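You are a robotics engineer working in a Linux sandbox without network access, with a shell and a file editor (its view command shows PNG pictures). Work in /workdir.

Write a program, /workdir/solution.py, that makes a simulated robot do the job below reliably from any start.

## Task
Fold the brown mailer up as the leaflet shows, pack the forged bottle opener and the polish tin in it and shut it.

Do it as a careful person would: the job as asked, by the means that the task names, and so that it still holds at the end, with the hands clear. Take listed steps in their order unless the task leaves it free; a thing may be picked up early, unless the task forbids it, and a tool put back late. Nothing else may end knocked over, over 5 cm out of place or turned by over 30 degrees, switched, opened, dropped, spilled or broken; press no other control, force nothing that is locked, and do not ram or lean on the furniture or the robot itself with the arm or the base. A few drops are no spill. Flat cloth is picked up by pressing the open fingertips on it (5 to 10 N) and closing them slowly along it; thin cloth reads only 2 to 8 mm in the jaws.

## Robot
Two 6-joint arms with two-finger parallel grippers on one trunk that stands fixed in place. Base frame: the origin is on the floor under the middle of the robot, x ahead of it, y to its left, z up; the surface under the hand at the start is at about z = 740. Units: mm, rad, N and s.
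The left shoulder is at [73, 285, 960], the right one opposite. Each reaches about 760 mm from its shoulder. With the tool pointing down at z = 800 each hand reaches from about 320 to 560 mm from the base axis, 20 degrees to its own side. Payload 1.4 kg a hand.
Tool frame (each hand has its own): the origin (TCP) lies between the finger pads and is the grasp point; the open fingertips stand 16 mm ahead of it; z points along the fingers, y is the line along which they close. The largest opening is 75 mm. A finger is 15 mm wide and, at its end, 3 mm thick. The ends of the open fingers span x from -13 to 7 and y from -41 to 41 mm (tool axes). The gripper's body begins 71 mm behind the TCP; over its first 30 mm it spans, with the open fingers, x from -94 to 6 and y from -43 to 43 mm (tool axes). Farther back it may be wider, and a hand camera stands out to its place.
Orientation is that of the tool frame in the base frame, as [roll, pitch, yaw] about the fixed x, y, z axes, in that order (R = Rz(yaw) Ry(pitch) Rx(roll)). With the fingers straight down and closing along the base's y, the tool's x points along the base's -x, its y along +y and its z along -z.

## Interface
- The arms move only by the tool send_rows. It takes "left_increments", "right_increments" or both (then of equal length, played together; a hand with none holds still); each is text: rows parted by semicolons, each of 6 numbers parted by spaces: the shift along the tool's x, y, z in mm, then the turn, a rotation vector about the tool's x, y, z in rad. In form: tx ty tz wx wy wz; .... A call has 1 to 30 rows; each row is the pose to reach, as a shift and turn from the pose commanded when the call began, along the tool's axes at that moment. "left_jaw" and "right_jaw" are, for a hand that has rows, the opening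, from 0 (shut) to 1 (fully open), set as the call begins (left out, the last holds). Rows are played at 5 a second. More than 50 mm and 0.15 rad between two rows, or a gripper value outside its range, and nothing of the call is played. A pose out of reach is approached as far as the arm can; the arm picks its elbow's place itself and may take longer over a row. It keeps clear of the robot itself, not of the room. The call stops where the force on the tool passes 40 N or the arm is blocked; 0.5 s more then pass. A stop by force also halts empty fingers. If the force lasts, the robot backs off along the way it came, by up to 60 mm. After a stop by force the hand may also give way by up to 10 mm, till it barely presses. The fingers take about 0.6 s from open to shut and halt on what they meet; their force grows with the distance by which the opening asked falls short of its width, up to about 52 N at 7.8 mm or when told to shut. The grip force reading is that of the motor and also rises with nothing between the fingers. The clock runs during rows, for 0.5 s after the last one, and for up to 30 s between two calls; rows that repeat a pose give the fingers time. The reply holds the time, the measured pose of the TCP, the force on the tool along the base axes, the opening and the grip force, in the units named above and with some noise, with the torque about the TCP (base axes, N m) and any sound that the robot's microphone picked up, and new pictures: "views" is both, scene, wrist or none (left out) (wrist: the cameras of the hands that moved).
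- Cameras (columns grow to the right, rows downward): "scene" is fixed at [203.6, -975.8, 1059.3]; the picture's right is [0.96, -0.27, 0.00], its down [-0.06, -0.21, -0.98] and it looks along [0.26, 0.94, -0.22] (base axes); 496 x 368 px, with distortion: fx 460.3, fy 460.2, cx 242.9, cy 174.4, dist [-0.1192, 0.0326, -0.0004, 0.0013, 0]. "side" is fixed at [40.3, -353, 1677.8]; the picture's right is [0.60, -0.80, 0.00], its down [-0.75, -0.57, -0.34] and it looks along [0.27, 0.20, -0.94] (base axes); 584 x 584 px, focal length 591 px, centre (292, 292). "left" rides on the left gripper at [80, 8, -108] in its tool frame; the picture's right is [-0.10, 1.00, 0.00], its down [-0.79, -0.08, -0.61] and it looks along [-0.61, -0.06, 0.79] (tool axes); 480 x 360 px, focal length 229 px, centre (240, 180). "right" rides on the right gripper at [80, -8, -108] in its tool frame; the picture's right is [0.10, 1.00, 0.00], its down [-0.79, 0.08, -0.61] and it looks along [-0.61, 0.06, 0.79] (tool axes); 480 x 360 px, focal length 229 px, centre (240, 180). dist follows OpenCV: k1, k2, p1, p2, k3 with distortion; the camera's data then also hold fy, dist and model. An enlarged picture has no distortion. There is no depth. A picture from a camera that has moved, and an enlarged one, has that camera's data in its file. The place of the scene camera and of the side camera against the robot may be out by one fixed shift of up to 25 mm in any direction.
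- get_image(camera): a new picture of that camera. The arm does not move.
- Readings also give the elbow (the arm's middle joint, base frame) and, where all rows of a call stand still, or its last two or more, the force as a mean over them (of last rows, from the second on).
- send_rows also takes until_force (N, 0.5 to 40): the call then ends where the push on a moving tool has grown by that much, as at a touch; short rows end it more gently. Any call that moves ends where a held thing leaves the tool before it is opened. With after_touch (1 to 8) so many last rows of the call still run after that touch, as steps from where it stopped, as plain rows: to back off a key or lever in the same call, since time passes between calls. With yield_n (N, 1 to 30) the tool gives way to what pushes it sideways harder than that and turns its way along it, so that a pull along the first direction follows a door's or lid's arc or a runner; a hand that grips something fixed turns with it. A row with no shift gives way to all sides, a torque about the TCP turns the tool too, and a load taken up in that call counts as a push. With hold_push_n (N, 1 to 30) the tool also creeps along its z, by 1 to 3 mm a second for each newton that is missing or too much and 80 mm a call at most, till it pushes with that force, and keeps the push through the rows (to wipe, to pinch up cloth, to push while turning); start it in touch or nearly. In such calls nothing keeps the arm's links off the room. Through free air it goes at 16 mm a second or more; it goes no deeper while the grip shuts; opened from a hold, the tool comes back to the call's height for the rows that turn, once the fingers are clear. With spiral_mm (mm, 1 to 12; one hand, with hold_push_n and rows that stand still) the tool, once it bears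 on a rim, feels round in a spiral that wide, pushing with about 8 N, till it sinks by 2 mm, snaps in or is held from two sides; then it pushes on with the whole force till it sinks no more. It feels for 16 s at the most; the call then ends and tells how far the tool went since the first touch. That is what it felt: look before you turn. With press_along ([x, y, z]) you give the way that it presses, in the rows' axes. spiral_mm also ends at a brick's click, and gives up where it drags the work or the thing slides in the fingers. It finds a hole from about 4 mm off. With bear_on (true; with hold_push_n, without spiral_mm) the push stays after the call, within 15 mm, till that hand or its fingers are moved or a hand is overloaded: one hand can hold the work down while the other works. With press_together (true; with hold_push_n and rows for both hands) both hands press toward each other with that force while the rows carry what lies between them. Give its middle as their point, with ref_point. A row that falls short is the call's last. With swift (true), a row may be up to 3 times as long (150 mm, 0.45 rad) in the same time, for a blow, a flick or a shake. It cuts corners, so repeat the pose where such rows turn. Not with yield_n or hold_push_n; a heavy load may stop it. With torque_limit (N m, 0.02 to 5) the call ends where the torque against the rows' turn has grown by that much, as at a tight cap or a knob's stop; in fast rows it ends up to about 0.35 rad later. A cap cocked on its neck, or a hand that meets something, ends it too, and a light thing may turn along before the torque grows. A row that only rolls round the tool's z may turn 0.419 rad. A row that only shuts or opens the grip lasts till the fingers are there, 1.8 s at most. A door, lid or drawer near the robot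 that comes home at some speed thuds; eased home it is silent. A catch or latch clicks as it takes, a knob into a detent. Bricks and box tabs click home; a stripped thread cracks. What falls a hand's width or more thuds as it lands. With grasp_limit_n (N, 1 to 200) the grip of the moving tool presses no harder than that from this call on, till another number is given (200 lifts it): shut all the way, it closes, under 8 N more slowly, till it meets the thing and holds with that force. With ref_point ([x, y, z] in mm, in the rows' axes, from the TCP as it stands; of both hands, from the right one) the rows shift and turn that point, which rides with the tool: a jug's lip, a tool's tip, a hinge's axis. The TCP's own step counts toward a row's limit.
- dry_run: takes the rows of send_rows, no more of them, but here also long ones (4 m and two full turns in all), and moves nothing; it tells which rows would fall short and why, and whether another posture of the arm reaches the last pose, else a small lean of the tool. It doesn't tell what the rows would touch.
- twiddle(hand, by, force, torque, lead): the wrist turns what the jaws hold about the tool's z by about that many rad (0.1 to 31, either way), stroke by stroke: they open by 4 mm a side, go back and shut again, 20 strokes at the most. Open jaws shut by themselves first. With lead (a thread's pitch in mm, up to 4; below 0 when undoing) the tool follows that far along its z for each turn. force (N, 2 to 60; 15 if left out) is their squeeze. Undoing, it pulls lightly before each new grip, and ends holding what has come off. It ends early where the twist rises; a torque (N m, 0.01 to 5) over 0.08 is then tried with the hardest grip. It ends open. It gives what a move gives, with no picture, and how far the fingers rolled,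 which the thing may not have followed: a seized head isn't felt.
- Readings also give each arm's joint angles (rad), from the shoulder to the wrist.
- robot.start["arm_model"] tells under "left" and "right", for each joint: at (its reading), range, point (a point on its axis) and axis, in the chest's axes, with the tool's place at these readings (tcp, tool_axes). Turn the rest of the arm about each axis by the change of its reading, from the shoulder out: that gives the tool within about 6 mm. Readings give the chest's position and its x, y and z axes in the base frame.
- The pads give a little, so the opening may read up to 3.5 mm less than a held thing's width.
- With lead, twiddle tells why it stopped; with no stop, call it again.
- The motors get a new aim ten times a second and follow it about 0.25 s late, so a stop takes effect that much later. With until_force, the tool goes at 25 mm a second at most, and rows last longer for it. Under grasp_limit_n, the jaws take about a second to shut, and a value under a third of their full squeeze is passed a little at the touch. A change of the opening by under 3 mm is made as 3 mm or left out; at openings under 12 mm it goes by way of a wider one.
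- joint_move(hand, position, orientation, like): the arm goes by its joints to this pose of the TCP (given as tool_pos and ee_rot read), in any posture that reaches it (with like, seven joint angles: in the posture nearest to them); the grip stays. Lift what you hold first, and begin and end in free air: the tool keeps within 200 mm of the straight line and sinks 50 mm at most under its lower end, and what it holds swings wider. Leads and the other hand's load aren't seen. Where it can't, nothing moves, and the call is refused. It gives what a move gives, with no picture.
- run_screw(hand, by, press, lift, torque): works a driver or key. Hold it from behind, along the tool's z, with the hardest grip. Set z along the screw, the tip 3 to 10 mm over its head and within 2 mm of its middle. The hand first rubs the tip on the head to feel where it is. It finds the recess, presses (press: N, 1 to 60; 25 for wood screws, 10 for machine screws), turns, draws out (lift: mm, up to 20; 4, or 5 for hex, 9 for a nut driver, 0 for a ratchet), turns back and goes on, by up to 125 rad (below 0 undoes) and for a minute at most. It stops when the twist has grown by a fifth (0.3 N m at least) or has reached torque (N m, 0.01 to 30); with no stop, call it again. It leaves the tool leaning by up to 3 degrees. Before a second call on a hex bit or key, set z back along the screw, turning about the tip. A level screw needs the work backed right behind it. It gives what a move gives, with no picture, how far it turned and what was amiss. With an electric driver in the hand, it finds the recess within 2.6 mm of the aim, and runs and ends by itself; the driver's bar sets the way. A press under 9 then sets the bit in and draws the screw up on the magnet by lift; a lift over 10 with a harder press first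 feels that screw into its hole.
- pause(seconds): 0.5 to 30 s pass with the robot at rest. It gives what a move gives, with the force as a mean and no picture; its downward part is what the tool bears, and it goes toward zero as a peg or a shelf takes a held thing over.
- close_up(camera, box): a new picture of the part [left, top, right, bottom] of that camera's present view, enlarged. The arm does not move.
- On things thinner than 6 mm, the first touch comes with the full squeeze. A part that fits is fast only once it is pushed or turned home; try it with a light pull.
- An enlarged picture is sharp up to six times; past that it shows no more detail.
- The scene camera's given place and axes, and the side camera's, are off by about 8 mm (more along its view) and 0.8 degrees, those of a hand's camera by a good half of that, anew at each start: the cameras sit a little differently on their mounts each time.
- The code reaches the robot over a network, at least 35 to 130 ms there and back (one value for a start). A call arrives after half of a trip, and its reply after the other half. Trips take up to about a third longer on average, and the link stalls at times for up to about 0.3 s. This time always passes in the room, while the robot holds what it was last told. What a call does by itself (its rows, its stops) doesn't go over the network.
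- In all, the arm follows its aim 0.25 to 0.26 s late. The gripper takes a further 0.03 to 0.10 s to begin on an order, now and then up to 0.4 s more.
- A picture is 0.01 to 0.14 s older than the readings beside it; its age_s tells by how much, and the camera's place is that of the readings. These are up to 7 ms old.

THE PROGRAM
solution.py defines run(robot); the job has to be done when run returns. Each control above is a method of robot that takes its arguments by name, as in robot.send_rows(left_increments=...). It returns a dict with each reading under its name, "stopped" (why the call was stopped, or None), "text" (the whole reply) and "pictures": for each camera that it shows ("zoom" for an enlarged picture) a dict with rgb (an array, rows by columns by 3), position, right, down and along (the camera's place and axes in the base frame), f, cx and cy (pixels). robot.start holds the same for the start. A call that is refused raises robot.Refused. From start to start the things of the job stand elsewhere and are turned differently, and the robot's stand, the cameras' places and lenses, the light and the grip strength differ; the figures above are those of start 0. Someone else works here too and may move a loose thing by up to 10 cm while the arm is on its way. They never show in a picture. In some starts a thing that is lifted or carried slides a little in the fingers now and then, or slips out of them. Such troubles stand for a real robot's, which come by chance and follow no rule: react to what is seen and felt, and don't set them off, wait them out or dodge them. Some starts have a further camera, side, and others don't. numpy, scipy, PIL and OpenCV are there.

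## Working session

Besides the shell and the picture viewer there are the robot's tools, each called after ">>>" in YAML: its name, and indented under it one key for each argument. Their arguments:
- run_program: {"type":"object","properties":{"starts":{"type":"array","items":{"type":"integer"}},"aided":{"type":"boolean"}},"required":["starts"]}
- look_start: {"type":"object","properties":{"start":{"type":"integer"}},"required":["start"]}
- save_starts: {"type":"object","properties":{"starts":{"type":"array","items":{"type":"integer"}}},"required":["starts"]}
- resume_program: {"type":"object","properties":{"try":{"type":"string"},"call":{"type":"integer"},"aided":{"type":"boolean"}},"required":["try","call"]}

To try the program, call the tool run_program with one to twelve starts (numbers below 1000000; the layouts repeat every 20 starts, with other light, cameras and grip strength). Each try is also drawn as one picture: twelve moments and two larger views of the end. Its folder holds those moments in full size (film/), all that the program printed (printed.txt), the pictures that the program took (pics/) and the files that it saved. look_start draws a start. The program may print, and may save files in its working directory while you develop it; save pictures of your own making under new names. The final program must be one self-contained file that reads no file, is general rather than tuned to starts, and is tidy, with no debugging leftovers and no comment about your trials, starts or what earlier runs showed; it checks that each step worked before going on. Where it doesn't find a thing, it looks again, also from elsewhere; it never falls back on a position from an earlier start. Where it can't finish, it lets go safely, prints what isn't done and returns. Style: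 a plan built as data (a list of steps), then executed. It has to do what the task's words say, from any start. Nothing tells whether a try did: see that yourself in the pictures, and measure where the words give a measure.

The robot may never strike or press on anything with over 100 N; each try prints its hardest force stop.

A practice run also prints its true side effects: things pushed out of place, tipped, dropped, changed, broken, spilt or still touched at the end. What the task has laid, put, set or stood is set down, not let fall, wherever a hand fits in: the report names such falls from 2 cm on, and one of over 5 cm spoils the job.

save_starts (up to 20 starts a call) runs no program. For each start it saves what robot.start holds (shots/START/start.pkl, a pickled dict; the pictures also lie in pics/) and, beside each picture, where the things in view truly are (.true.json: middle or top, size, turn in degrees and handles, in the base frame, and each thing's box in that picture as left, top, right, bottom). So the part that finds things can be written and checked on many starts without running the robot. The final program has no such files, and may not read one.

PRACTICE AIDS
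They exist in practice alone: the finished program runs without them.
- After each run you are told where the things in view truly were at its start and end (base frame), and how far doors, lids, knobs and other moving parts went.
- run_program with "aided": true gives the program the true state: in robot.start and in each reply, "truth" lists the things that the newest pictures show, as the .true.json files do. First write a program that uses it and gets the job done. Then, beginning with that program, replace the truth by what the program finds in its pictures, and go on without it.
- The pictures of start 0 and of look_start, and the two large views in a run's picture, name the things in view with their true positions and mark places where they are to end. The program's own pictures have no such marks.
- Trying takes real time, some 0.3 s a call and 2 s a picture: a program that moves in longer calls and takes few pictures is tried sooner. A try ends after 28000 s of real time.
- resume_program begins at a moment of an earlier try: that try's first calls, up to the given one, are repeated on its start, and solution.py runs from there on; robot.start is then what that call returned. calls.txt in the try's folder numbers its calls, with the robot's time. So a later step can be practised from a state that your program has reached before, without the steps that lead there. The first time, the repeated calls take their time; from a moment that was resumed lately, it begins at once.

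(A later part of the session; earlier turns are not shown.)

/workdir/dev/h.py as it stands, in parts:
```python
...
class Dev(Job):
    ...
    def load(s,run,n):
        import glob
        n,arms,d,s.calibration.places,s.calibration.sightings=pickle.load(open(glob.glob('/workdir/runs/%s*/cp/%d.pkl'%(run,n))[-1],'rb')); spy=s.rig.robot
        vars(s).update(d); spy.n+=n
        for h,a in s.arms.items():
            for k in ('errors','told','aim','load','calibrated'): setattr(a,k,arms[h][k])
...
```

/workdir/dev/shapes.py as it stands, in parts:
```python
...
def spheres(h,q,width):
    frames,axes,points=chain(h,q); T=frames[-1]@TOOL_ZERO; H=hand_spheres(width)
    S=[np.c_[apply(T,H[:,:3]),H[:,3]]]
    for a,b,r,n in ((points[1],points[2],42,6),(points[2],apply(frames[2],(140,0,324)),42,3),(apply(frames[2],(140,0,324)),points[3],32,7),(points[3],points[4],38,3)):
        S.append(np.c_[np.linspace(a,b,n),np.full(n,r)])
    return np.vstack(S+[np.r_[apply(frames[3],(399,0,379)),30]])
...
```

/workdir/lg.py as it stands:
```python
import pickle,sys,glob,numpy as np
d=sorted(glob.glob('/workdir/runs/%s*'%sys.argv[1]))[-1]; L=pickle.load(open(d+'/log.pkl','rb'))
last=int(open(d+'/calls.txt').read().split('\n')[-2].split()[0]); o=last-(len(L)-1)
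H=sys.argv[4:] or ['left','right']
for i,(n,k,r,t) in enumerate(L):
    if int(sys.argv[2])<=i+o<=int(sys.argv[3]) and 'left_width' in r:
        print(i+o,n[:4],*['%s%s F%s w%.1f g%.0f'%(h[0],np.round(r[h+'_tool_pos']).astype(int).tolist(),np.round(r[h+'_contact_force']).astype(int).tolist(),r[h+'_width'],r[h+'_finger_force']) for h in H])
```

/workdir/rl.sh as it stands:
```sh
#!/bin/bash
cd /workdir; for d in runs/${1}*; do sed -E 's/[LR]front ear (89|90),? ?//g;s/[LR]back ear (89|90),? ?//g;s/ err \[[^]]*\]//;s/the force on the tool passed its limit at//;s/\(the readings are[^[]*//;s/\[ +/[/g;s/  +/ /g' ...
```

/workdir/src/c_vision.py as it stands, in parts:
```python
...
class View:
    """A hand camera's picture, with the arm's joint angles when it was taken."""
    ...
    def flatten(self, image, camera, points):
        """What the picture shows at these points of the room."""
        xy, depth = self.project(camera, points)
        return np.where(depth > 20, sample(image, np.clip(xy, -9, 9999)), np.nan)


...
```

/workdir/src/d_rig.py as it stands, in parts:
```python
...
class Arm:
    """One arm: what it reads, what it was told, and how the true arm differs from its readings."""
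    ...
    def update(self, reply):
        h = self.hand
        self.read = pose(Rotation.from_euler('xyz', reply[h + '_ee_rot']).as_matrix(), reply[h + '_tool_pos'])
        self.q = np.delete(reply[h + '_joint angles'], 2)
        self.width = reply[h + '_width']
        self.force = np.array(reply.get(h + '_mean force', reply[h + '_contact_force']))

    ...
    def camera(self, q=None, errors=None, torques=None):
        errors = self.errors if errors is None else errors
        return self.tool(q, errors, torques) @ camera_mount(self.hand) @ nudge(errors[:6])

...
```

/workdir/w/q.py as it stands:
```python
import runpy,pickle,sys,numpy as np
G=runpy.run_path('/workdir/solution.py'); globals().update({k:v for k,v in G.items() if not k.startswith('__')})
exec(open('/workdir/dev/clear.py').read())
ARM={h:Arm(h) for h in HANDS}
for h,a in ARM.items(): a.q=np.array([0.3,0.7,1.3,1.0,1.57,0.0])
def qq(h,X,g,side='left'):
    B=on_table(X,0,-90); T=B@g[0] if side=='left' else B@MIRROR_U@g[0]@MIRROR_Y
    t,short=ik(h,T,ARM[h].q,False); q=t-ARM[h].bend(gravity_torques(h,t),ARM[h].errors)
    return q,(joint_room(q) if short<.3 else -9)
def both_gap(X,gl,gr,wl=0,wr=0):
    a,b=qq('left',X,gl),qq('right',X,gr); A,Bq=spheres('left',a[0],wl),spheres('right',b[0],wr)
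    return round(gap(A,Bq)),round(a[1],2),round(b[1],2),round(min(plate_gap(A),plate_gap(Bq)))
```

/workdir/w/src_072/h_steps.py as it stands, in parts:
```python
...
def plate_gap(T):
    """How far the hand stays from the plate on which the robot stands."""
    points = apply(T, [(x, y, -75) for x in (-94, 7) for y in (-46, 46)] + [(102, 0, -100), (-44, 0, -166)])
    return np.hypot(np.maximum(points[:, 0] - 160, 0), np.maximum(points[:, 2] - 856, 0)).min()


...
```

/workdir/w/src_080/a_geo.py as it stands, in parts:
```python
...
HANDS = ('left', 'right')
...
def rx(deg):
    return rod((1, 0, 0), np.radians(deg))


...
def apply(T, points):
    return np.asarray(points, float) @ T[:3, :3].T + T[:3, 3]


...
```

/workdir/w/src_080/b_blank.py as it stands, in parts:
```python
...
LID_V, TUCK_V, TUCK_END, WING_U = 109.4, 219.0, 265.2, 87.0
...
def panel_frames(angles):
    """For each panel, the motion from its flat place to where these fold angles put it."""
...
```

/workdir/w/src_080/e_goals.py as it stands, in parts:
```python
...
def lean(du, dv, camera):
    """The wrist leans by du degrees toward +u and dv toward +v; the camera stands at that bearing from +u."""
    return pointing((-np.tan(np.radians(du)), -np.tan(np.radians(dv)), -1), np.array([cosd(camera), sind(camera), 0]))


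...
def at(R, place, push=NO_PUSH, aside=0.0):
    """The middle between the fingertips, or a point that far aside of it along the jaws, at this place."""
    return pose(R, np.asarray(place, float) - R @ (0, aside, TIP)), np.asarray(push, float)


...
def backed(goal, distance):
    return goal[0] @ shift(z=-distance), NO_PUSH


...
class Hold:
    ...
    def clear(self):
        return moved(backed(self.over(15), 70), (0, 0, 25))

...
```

```bash
cd /workdir && ./rl.sh 082_start14 | head -24; python3 lg.py 082_start14 9 22
```

```text
OK calibrate #0 n=7 t=21 off [-11.5 0.9 0.1] 0.89 [322. -60. -73.]
OK locate o #0 n=8 t=25 opener [365. -362. 43.] true [376.0, -364.0, 750.0] -136.0 0
OK locate t #0 n=9 t=28 tin [295. 309. -22.] true [304.0, 308.0, 750.0] 63.0 0
 !! 15 stopped in row 3 (right hand): 40 N (the reading []
 TROUBLE bring_home 15 stopped in row 3 (right hand): 40 N ['bring_home:1404', 'drag_blank:1442']
NOT bring_home #0 n=24 t=54 0.88 [321. -56. -74.]
 lag [5. 8. 0. 4. 6. -13.] [-17. 5. -1. -8. 6. -3.]
 lag [-3. -8. 0. 3. 4. -10.] [-9. 0. -0. -9. 6. -5.]
 lag [-2. -7. 0. 2. 2. -8.] [-8. -1. 0. -9. 6. -4.]
 lag [-1. -7. 0. 0. -1. -5.] [-7. -1. -0. -9. 6. -2.]
OK bring_home #1 n=35 t=72 0.89 [306. -11. -86.]
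OK calibrate #0 n=45 t=109 0.87 [306. -12. -86.]
OK lift_side_flap l #0 n=60 t=141 0.90 [308. -13. -85.] Lrim 8/1 Linner 21/24
OK crease_rim l #0 n=77 t=180 0.88 [306. -14. -85.] Lrim 15/17 Linner 23/24
OK lift_side_flap r #0 n=92 t=211 0.90 [306. -13. -86.] Rrim -2/1 Rinner 24/21
OK crease_rim r #0 n=109 t=250 0.88 [302. -13. -86.] Rrim 17/21 Rinner 22/22
OK lift_back_ear l #0 n=124 t=280 0.87 [302. -13. -86.] Lback ear 25/21
OK crease_back_ear l #0 n=138 t=315 0.88 [303. -11. -86.] Lback ear 93/93
OK lift_back_ear r #0 n=153 t=345 0.87 [303. -12. -86.] Rback ear 25/23
OK crease_back_ear r #0 n=167 t=381 0.89 [305. -13. -86.] Rback ear 93/92
OK raise_back #0 n=180 t=420 0.82 [394. -8. -87.] back 43/43
OK crease_front #0 n=200 t=480 0.73 [382. -14. -91.] front 85/83 back 36/36
OK crease_front_ear l #0 n=219 t=531 0.78 [382. -13. -91.] Lfront ear 96/95
OK crease_front_ear r #0 n=238 t=583 0.76 [383. -13. -91.] Rfront ear 96/95
9 send l[301, 297, 1002] F[-1, 0, -1] w74.9 g0 r[301, -297, 1002] F[-1, -1, -1] w74.9 g0
10 send l[273, 109, 820] F[-1, 1, 3] w0.0 g45 r[301, -297, 1002] F[-1, 0, 0] w74.9 g0
11 send l[273, 109, 820] F[0, 1, 1] w0.0 g45 r[384, -233, 821] F[-3, -1, 2] w0.0 g45
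12 send l[270, 109, 769] F[1, 0, 2] w0.0 g45 r[382, -231, 767] F[0, 0, 3] w0.0 g45
13 send l[270, 109, 759] F[0, -1, 6] w0.0 g45 r[380, -230, 758] F[-1, -1, 8] w0.0 g44
14 send l[270, 110, 758] F[-1, 1, 14] w0.0 g45 r[380, -231, 757] F[2, 1, 16] w0.0 g45
15 send l[271, 114, 759] F[-3, 1, 2] w0.0 g44 r[375, -227, 759] F[-1, -2, 2] w0.0 g0
16 send l[272, 114, 760] F[0, -1, 2] w0.0 g44 r[375, -227, 759] F[-1, -1, 2] w0.0 g0
17 send l[272, 116, 760] F[0, -3, 4] w10.1 g0 r[375, -227, 759] F[-1, 0, 3] w0.0 g0
18 send l[272, 116, 760] F[0, -3, 3] w10.1 g0 r[374, -227, 759] F[-2, -1, 3] w0.0 g0
19 send l[272, 116, 760] F[0, -3, 4] w10.1 g0 r[374, -226, 759] F[-1, -1, 2] w10.1 g0
20 send l[273, 119, 791] F[1, -1, -2] w10.1 g0 r[374, -226, 759] F[-1, -1, 2] w10.1 g0
21 send l[273, 146, 841] F[0, -1, -1] w10.1 g0 r[374, -226, 759] F[-1, -1, 2] w10.1 g0
22 send l[274, 146, 841] F[0, 1, -2] w10.1 g0 r[372, -226, 792] F[1, -1, -1] w10.1 g0
```

```bash
cd /workdir && sed -n 1,48p src/c_vision.py; sed -n 64,185p src/c_vision.py; python3 - <<'EOF'
import pickle,cv2,numpy as np
L=pickle.load(open('/workdir/runs/082_start2/log.pkl','rb'))
ims=[]
for i,(n,a,r,t) in enumerate(L):
    if 291<i<=325:
        for c,p in (r.get('pictures') or {}).items():
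            im=p['rgb'][:,:,::-1].copy(); cv2.putText(im,'%d %s %s'%(i,t,c),(3,14),0,.5,(0,255,255),1); ims.append(im)
print(len(ims))
while len(ims)%4: ims.append(ims[0]*0)
cv2.imwrite('/workdir/w/o.png',np.vstack([np.hstack(ims[i:i+4]) for i in range(0,len(ims),4)]))
EOF
```

```text
# ---------------------------------------------------------------- pictures

def camera_pose(picture):
    return pose(np.array([picture['right'], picture['down'], picture['along']]).T, picture['position'])


def sample(image, xy):
    """Image values at these pixels; NaN outside."""
    flat = xy.reshape(-1, xy.shape[-2], 2).astype(np.float32)
    values = cv2.remap(image, flat, None, cv2.INTER_LINEAR, borderMode=cv2.BORDER_CONSTANT, borderValue=np.nan)
    return values.reshape(xy.shape[:-1])


class View:
    """A hand camera's picture, with the arm's joint angles when it was taken."""

    def __init__(self, arm, picture):
        self.hand, self.q = arm.hand, arm.q
        self.f, self.centre = picture['f'], np.array([picture['cx'], picture['cy']]) - 0.5
        rgb = cv2.GaussianBlur(picture['rgb'].astype(np.float32), (0, 0), 0.8)
        r, g, b = np.moveaxis(rgb, -1, 0)
        self.light = np.where(self.hand_mask(arm, r.shape), np.nan, r + g + b + 30).astype(np.float32)
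        self.brown, self.green = (r - b) / self.light, (2 * g - r - b) / self.light
        self.red = (self.brown - np.nanpercentile(self.brown, 30)) * self.light

    def hand_mask(self, arm, shape):
        """The pixels that the gripper itself may cover."""
        mask, mount = np.zeros(shape, np.uint8), camera_mount(arm.hand) @ nudge(arm.errors[:6])
        for part in gripper_parts(arm.width)[:5]:
            hull = cv2.convexHull(self.project(mount, part)[0].round().astype(np.int32))
            cv2.fillConvexPoly(mask, hull, 1)
        return cv2.dilate(mask, disc(13 if arm.calibrated else 35)) > 0

    def project(self, camera, points):
        d = (points - camera[:3, 3]) @ camera[:3, :3]
        return self.f * d[..., :2] / np.maximum(d[..., 2:], 1) + self.centre, d[..., 2]

    def flatten(self, image, camera, points):
        """What the picture shows at these points of the room."""
        xy, depth = self.project(camera, points)
        return np.where(depth > 20, sample(image, np.clip(xy, -9, 9999)), np.nan)


def camera_mount(hand):
    s = SIDE[hand]
    axes = np.array([[-0.0974 * s, 0.9952, 0], [-0.787, -0.077 * s, -0.6122], [-0.6093, -0.0596 * s, 0.7907]])
    return pose(Rotation.from_matrix(axes.T).as_matrix(), (80, 8 * s, -108))


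def table_grid(step, height=0.0):
    x, y = np.meshgrid(np.arange(60, 820, step), np.arange(-600, 600, step), indexing='ij')
    return np.stack([x, y, np.full(x.shape, TABLE_Z + height)], -1)


def disc(size):
    return cv2.getStructuringElement(cv2.MORPH_ELLIPSE, (size, size))


def table_tint(brown):
    """Brownness of the bare table and of the card, from values that hold both."""
    values = brown[np.isfinite(brown)]
    table = np.percentile(values, 25)
    card = values[values > table + 0.06]
    return table, np.median(card) if len(card) > 50 else table + 0.1


def search_blank(view, camera):
    """Rough place of the flat blank by its shape, and how well that fits."""
    step = 6
    grid = table_grid(step)
    brown = view.flatten(view.brown, camera, grid)
    if np.isfinite(brown).sum() < 1000:
        return None, 0.0
    table, card = table_tint(brown)
    vote = np.nan_to_num(np.clip((brown - (table + card) / 2) / (card - table) * 4, -1, 1)).astype(np.float32)
    vote = cv2.copyMakeBorder(vote, 50, 50, 50, 50, cv2.BORDER_CONSTANT, value=0)
    x, y = np.meshgrid(*[np.arange(-50, 51) * step] * 2, indexing='ij')
    shape = on_blank(x, y).astype(np.float32)
    shape = 1.8 * shape - 0.8 * cv2.dilate(shape, disc(13))
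    best = (0.0, None)
    for yaw in range(-180, 180, 4):
        turned = cv2.warpAffine(shape, cv2.getRotationMatrix2D((50, 50), yaw, 1), (101, 101))
        _, score, _, (col, row) = cv2.minMaxLoc(cv2.matchTemplate(vote, turned, cv2.TM_CCORR))
        if score > best[0]:
            best = (score, on_table(*grid[row, col, :2], yaw))
    return best[1], best[0] / np.abs(shape).sum()


def find_edges(view, camera, points, normals, reach):
    """For outline points of card against the table, the nearest such edge in the picture."""
    xy, depth = view.project(camera, points)
    along = view.project(camera, points + np.cross((0, 0, 1), normals))[0] - xy
    across = along[:, ::-1] * (1, -1) / (np.linalg.norm(along, axis=1)[:, None] + 1e-9)
    across *= np.sign(((view.project(camera, points + normals)[0] - xy) * across).sum(1))[:, None]
    offsets = np.arange(-reach - 3, reach + 3.01, 0.5)
    lines = np.clip(xy[:, None] + offsets[None, :, None] * across[:, None], -9, 9999)
    brown = sample(view.brown, lines)
    drop = brown[:, :-6] - brown[:, 6:]
    seen = (depth > 30) & np.isfinite(drop[:, len(offsets) // 2 - 3])
    drop, offsets, rows = np.nan_to_num(drop), offsets[3:-3], np.arange(len(xy))
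    k = (drop * (1 - 0.3 * np.abs(offsets) / reach)).argmax(1)
    found = seen & (drop[rows, k] > 0.035) & (k > 2) & (k < len(offsets) - 3)
    k = np.clip(k, 3, len(offsets) - 4)
    weights = np.stack([np.maximum(drop[rows, k + j] - 0.6 * drop[rows, k], 0) for j in range(-3, 4)], 1)
    offset = offsets[k] + weights @ (np.arange(-3, 4) * 0.5) / (weights.sum(1) + 1e-9)
    return seen, found, xy + offset[:, None] * across, across


def fit_camera(view, camera, reach):
    """Pose of the camera in the flat blank's frame and the root of its information, or None."""
    x = np.zeros(6)
    for span, scale in ((30, 8), (30, 6), (20, 4), (10, 2), (6, 1), (4, 0.5), (3, 0.5)):
        if span > reach:
            continue
        now = camera @ nudge(x)
        points = FLAT_POINTS.copy()
        points[:, 2] = np.where(((now[:3, 3] - points) * FLAT_NORMALS).sum(1) > 0, 0.8, CARD)
        seen, found, xy, across = find_edges(view, now, points, FLAT_NORMALS, span)
        if found.sum() < 40:
            return None
        points, xy, across = points[found], xy[found], across[found]
        fit = least_squares(lambda x: np.r_[((view.project(camera @ nudge(x), points)[0] - xy) * across).sum(1),
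                                            x * scale / 30], x, loss='cauchy', f_scale=scale, max_nfev=15)
        x = fit.x
    good = (np.abs(fit.fun[:-6]) < 0.8).sum()
    if good < max(50, 0.7 * seen.sum()):
        return None
    spread = np.linalg.inv(fit.jac.T @ fit.jac) + 0.3 ** 2 * np.eye(6)
    return camera @ nudge(x), np.linalg.cholesky(np.linalg.inv(spread)).T


Patch = namedtuple('Patch', 'place length width area inner around')


def patches(mask, unseen, grid):
    """Each patch in the mask that is wholly in view, with the cells that it covers and those just around it."""
    count, labels = cv2.connectedComponents(cv2.morphologyEx(mask.astype(np.uint8), cv2.MORPH_CLOSE, disc(3)))
    cut = labels[cv2.dilate(unseen.astype(np.uint8), disc(3)) > 0]
    for k in np.setdiff1d(np.flatnonzero(np.bincount(labels.ravel(), minlength=count) > 150), np.r_[0, cut]):
        cells = (labels == k).astype(np.uint8)
        points = grid[cells > 0][:, :2]
        mean = points.mean(0)
        axes = np.linalg.svd(points - mean, full_matrices=False)[2]
        low, high = np.percentile((points - mean) @ axes.T, (0.3, 99.7), axis=0)
        place = on_table(*(mean + axes[0] * (low[0] + high[0]) / 2), np.degrees(np.arctan2(*axes[0, ::-1])))
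        yield Patch(place, *(high - low), 4 * len(points), cells > cv2.erode(cells, disc(5)),
                    (cv2.dilate(cells, disc(7)) > cv2.dilate(cells, disc(3))) & ~unseen)


def find_ware(name, view, camera):
    """Places where the view shows the green tin or the dark, long opener on the table."""
    grid = table_grid(2, 11)
    light, brown, green = (view.flatten(image, camera, grid) for image in (view.light, view.brown, view.green))
    unseen = np.isnan(light) | (np.linalg.norm(grid[..., :2] - camera[:2, 3], axis=-1) > 2 * (camera[2, 3] - TABLE_Z))
    if unseen.all():
        return []
    brown, green = brown - np.percentile(brown[~unseen], 30), green - np.median(green[~unseen])
    if name == 'tin':
        return [p.place for p in patches(green > 0.09, unseen, grid) if 42 < p.length < 90 and 38 < p.width < 64 and p.area > 1200]
    ground = cv2.morphologyEx(np.nan_to_num(light), cv2.MORPH_CLOSE, disc(31))
    for ratio in (0.62, 0.68, 0.74, 0.55):
        dark = (light < ratio * ground) & (np.abs(brown) < 0.075) & (green < 0.06)
        found = [p.place for p in patches(dark, unseen, grid)
                 if 120 < p.length < 160 and 25 < p.width < 60 and 2000 < p.area < 5500
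                 and np.median(light[p.around]) > 1.22 * np.median(light[p.inner]) and np.percentile(brown[p.around], 70) < 0.05]
        if found:
            break
    return found


8
```

View /workdir/w/o.png

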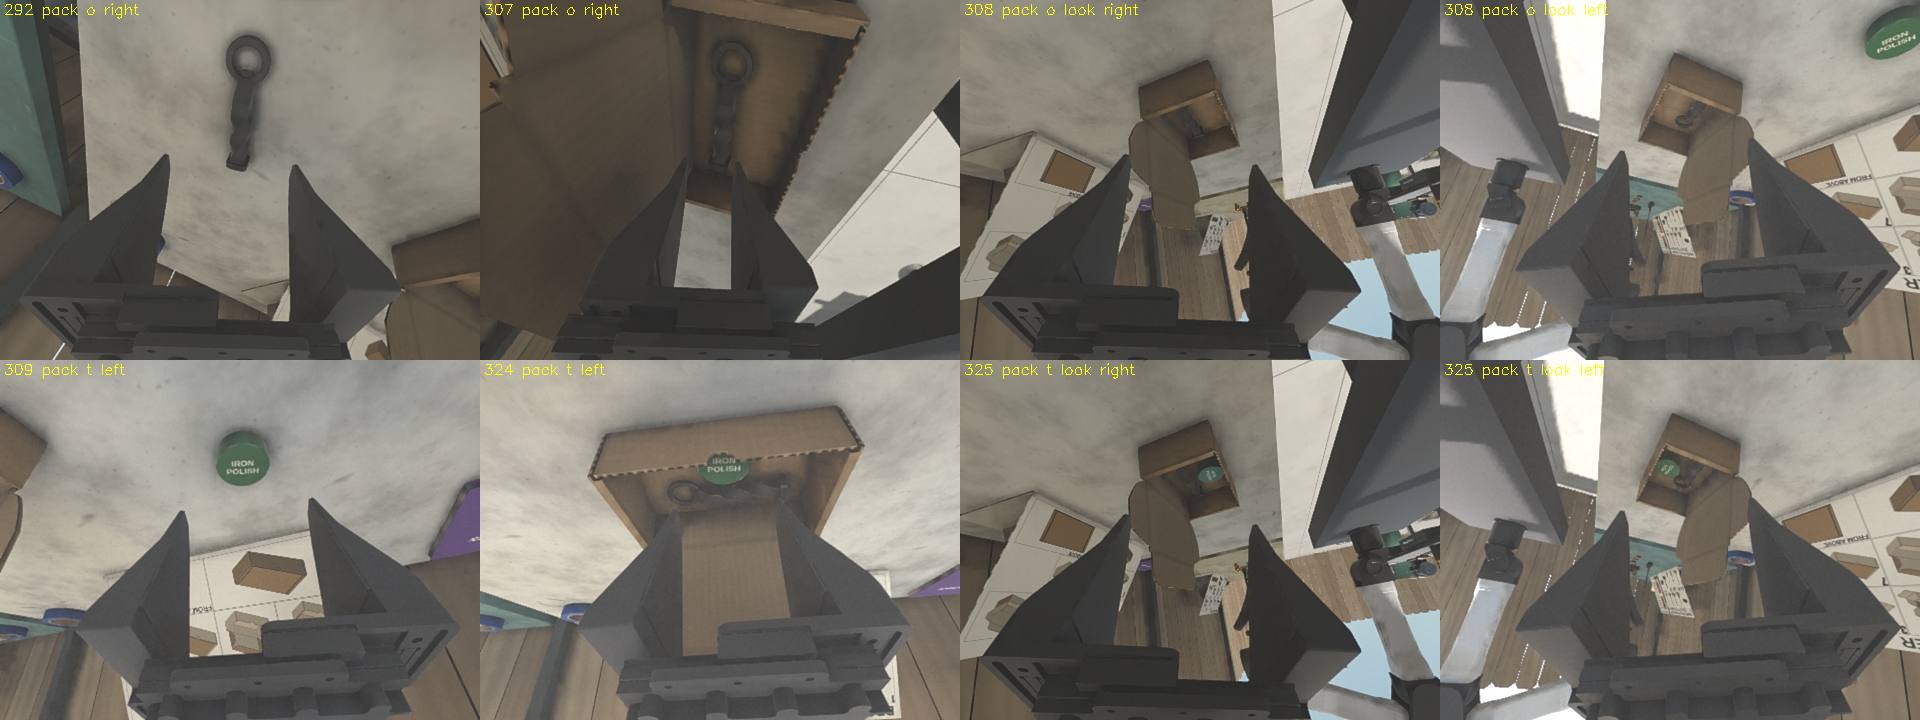

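```bash
cd /workdir && cat > /tmp/a.py <<'EOF'
exec(open('/workdir/w/q.py').read())
L=pickle.load(open('/workdir/runs/082_start2/log.pkl','rb')); n,arms,d,_,_=pickle.load(open('/workdir/runs/082_start2/cp/308.pkl','rb'))
ims=[]
for i in (291,307,308,324,325):
  for h,p in L[i][2]['pictures'].items():
    a=Arm(h); a.errors=arms[h]['errors']; a.calibrated=True; a.update(L[i][2]); v=View(a,p)
    u,w=np.meshgrid(np.arange(-86,87,2),np.arange(-50,51,2)); g=apply(d['box'],np.stack([u,w,u*0+12],-1))
    br,gr=(v.flatten(im,a.camera(),g) for im in (v.brown,v.green))
    card=np.nanpercentile(br,70); g0=np.nanpercentile(gr,30)
    print(i,h,'%.3f %.3f'%(card,g0),np.nanpercentile(br,(3,10,20))*100,np.nanpercentile(gr,(85,92,98))*100, 4*((gr-g0>.07)).sum(),[4*((br<card-t)&(gr-g0<.03)).sum() for t in (.04,.05,.06,.07)])
    ims.append(np.vstack([np.nan_to_num((br-card)*1200+200),np.nan_to_num((gr-g0)*1200+60)]))
cv2.imwrite('/workdir/w/o.png',cv2.resize(np.clip(np.hstack(ims),0,255).astype('u1'),None,fx=2,fy=2))
EOF
python3 /tmp/a.py | sed 's/np.int64//g'
```

```text
291 right 0.122 0.005 [6.2 7.8 9.5] [1.1 1.2 1.4] 0 [(2088), (1220), (516), (244)]
291 left 0.114 0.001 [5.2 7.2 8.9] [0.7 0.8 1. ] 0 [(1912), (1224), (608), (252)]
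307 right 0.101 0.004 [1.8 2.5 3.9] [0.9 1.  1.2] 0 [(5096), (4228), (3428), (2448)]
308 right 0.109 0.003 [1.8 3.4 5.8] [1.  1.1 1.2] 0 [(4644), (3656), (2920), (2240)]
308 left 0.101 -0.001 [1.8 4.2 6. ] [0.5 0.6 0.8] 0 [(3672), (2420), (1756), (1124)]
324 left 0.088 -0.002 [-0.2  1.2  2. ] [ 0.6  5.1 13.1] 1040 [(5808), (4720), (3260), (1780)]
325 right 0.099 0.003 [-3.7 -0.4  2.2] [ 3.6  8.1 10.6] 1776 [(4632), (3504), (2712), (1908)]
325 left 0.090 -0.000 [0.2 1.5 2.9] [ 2.7  9.4 13.6] 1988 [(3400), (2244), (1576), (832)]
```

View /workdir/w/o.png

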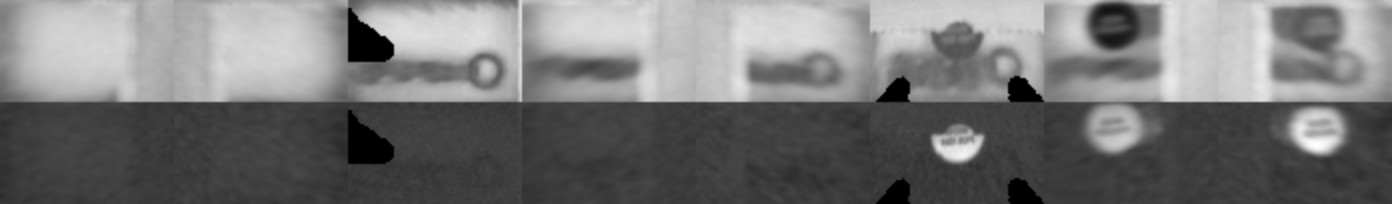

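```bash
cd /workdir && cat > /tmp/a.py <<'EOF'
exec(open('/workdir/w/q.py').read())
A={'front':90,'back':90,**{h+' '+k:90 for h in HANDS for k in('front ear','back ear','outer','rim','inner','wing')}}
for lid,tuck in ((0,0),(-7,83),(25,50),(40,60),(53,51),(58,70),(62,80)):
  for yaw,u in ((45,28),(55,45),(65,55),(75,62),(85,66)):
    frame=panel_frames({'back':90,'lid':lid,'tuck':tuck})['tuck']
    g=at(rx(lid+tuck)@lean(yaw,0,0),apply(frame,(u,TUCK_V+16,1.5)))
    out=[]
    for X in (375,410):
      for G_ in (g,backed(g,60)):
        q,room=qq('right',X,G_); out.append((round(float(room),2),round(plate_gap(spheres('right',q,30)))))
    print(lid,tuck,yaw,out,clear(g[0],30,{**A,'lid':lid,'tuck':tuck},skip=('tuck',)))
EOF
python3 /tmp/a.py
```

```text
0 0 45 [(0.81, 62), (0.58, 62), (0.71, 62), (0.49, 62)] (13, 'tip', 'lid')
0 0 55 [(0.65, 62), (0.6, 62), (0.64, 62), (0.59, 62)] (13, 'tip', 'lid')
0 0 65 [(0.46, 62), (0.41, 62), (0.45, 62), (0.41, 62)] (13, 'tip', 'lid')
0 0 75 [(0.29, 62), (0.22, 62), (0.28, 62), (0.22, 62)] (13, 'tip', 'lid')
0 0 85 [(0.14, 62), (0.05, 62), (0.12, 62), (0.05, 62)] (13, 'tip', 'lid')
-7 83 45 [(0.18, 62), (0.11, 62), (0.25, 62), (0.18, 62)] (8, 'tip', 'lid')
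-7 83 55 [(0.11, 62), (0.04, 62), (0.2, 62), (0.13, 62)] (-4, 'finger', 'right wing')
-7 83 65 [(0.08, 62), (0.05, 62), (0.18, 62), (0.16, 62)] (-7, 'finger', 'right wing')
-7 83 75 [(0.08, 62), (0.13, 62), (0.18, 62), (0.23, 62)] (-5, 'finger', 'right wing')
-7 83 85 [(0.06, 62), (0.04, 62), (0.16, 62), (0.04, 62)] (-3, 'tip', 'right wing')
25 50 45 [(0.04, 59), (-0.04, 59), (0.11, 62), (0.03, 62)] (10, 'tip', 'lid')
25 50 55 [(-0.09, 54), (-0.22, 57), (0.02, 62), (-0.07, 62)] (10, 'tip', 'lid')
25 50 65 [(-0.15, 51), (-0.23, 54), (-0.02, 62), (-0.06, 62)] (8, 'finger', 'right wing')
25 50 75 [(-0.16, 54), (-0.11, 54), (-0.03, 62), (0.03, 62)] (5, 'finger', 'right wing')
25 50 85 [(-0.19, 62), (0.04, 62), (-0.05, 62), (0.04, 62)] (3, 'tip', 'right wing')
40 60 45 [(-0.92, -38), (-1.32, -38), (-0.79, -25), (-1.16, -38)] (10, 'tip', 'lid')
40 60 55 [(-1.0, -38), (-1.44, -38), (-0.84, -16), (-1.21, -38)] (7, 'finger', 'right wing')
40 60 65 [(-0.98, -32), (-1.34, -38), (-0.8, 1), (-1.09, -30)] (4, 'finger', 'right wing')
40 60 75 [(-0.86, -10), (-1.12, -30), (-0.68, 24), (-0.9, 5)] (1, 'tip', 'right wing')
40 60 85 [(-0.67, 17), (-0.94, 11), (-0.51, 52), (-0.75, 46)] (-1, 'tip', 'right wing')
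53 51 45 [(-1.07, -38), (-1.42, -38), (-0.95, -37), (-1.29, -38)] (10, 'tip', 'lid')
53 51 55 [(-1.16, -38), (-1.54, -38), (-1.01, -29), (-1.36, -38)] (10, 'tip', 'lid')
53 51 65 [(-1.15, -38), (-1.48, -38), (-0.97, -13), (-1.27, -38)] (8, 'finger', 'right wing')
53 51 75 [(-1.04, -25), (-1.31, -38), (-0.86, 9), (-1.1, -9)] (5, 'finger', 'right wing')
53 51 85 [(-0.85, 1), (-1.17, -4), (-0.67, 36), (-0.97, 32)] (3, 'finger', 'right wing')
58 70 45 [(-1.26, -38), (-1.46, -38), (-1.16, -10), (-1.37, -38)] (-49, 'hand', 'table')
58 70 55 [(-1.3, -35), (-1.52, -38), (-1.19, -4), (-1.41, -35)] (-36, 'hand', 'table')
58 70 65 [(-1.28, -25), (-1.53, -38), (-1.15, 8), (-1.4, -14)] (-20, 'hand', 'table')
58 70 75 [(-1.19, -9), (-1.5, -20), (-1.06, 25), (-1.35, 16)] (-5, 'hand', 'table')
58 70 85 [(-0.36, 62), (-0.11, 59), (-0.33, 62), (-0.12, 62)] (-3, 'tip', 'right wing')
62 80 45 [(-1.28, -13), (-1.42, -38), (-1.19, 18), (-1.34, -10)] (-88, 'hand', 'table')
62 80 55 [(-1.32, -11), (-1.49, -36), (-1.22, 22), (-1.4, -1)] (-72, 'hand', 'table')
62 80 65 [(-0.85, 55), (-1.68, -19), (-0.79, 62), (-1.79, 17)] (-52, 'hand', 'table')
62 80 75 [(-0.57, 62), (-0.35, 54), (-0.53, 62), (-0.34, 62)] (-28, 'hand', 'table')
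62 80 85 [(-0.34, 62), (-0.12, 62), (-0.31, 62), (-0.12, 62)] (-15, 'hand', 'table')
```

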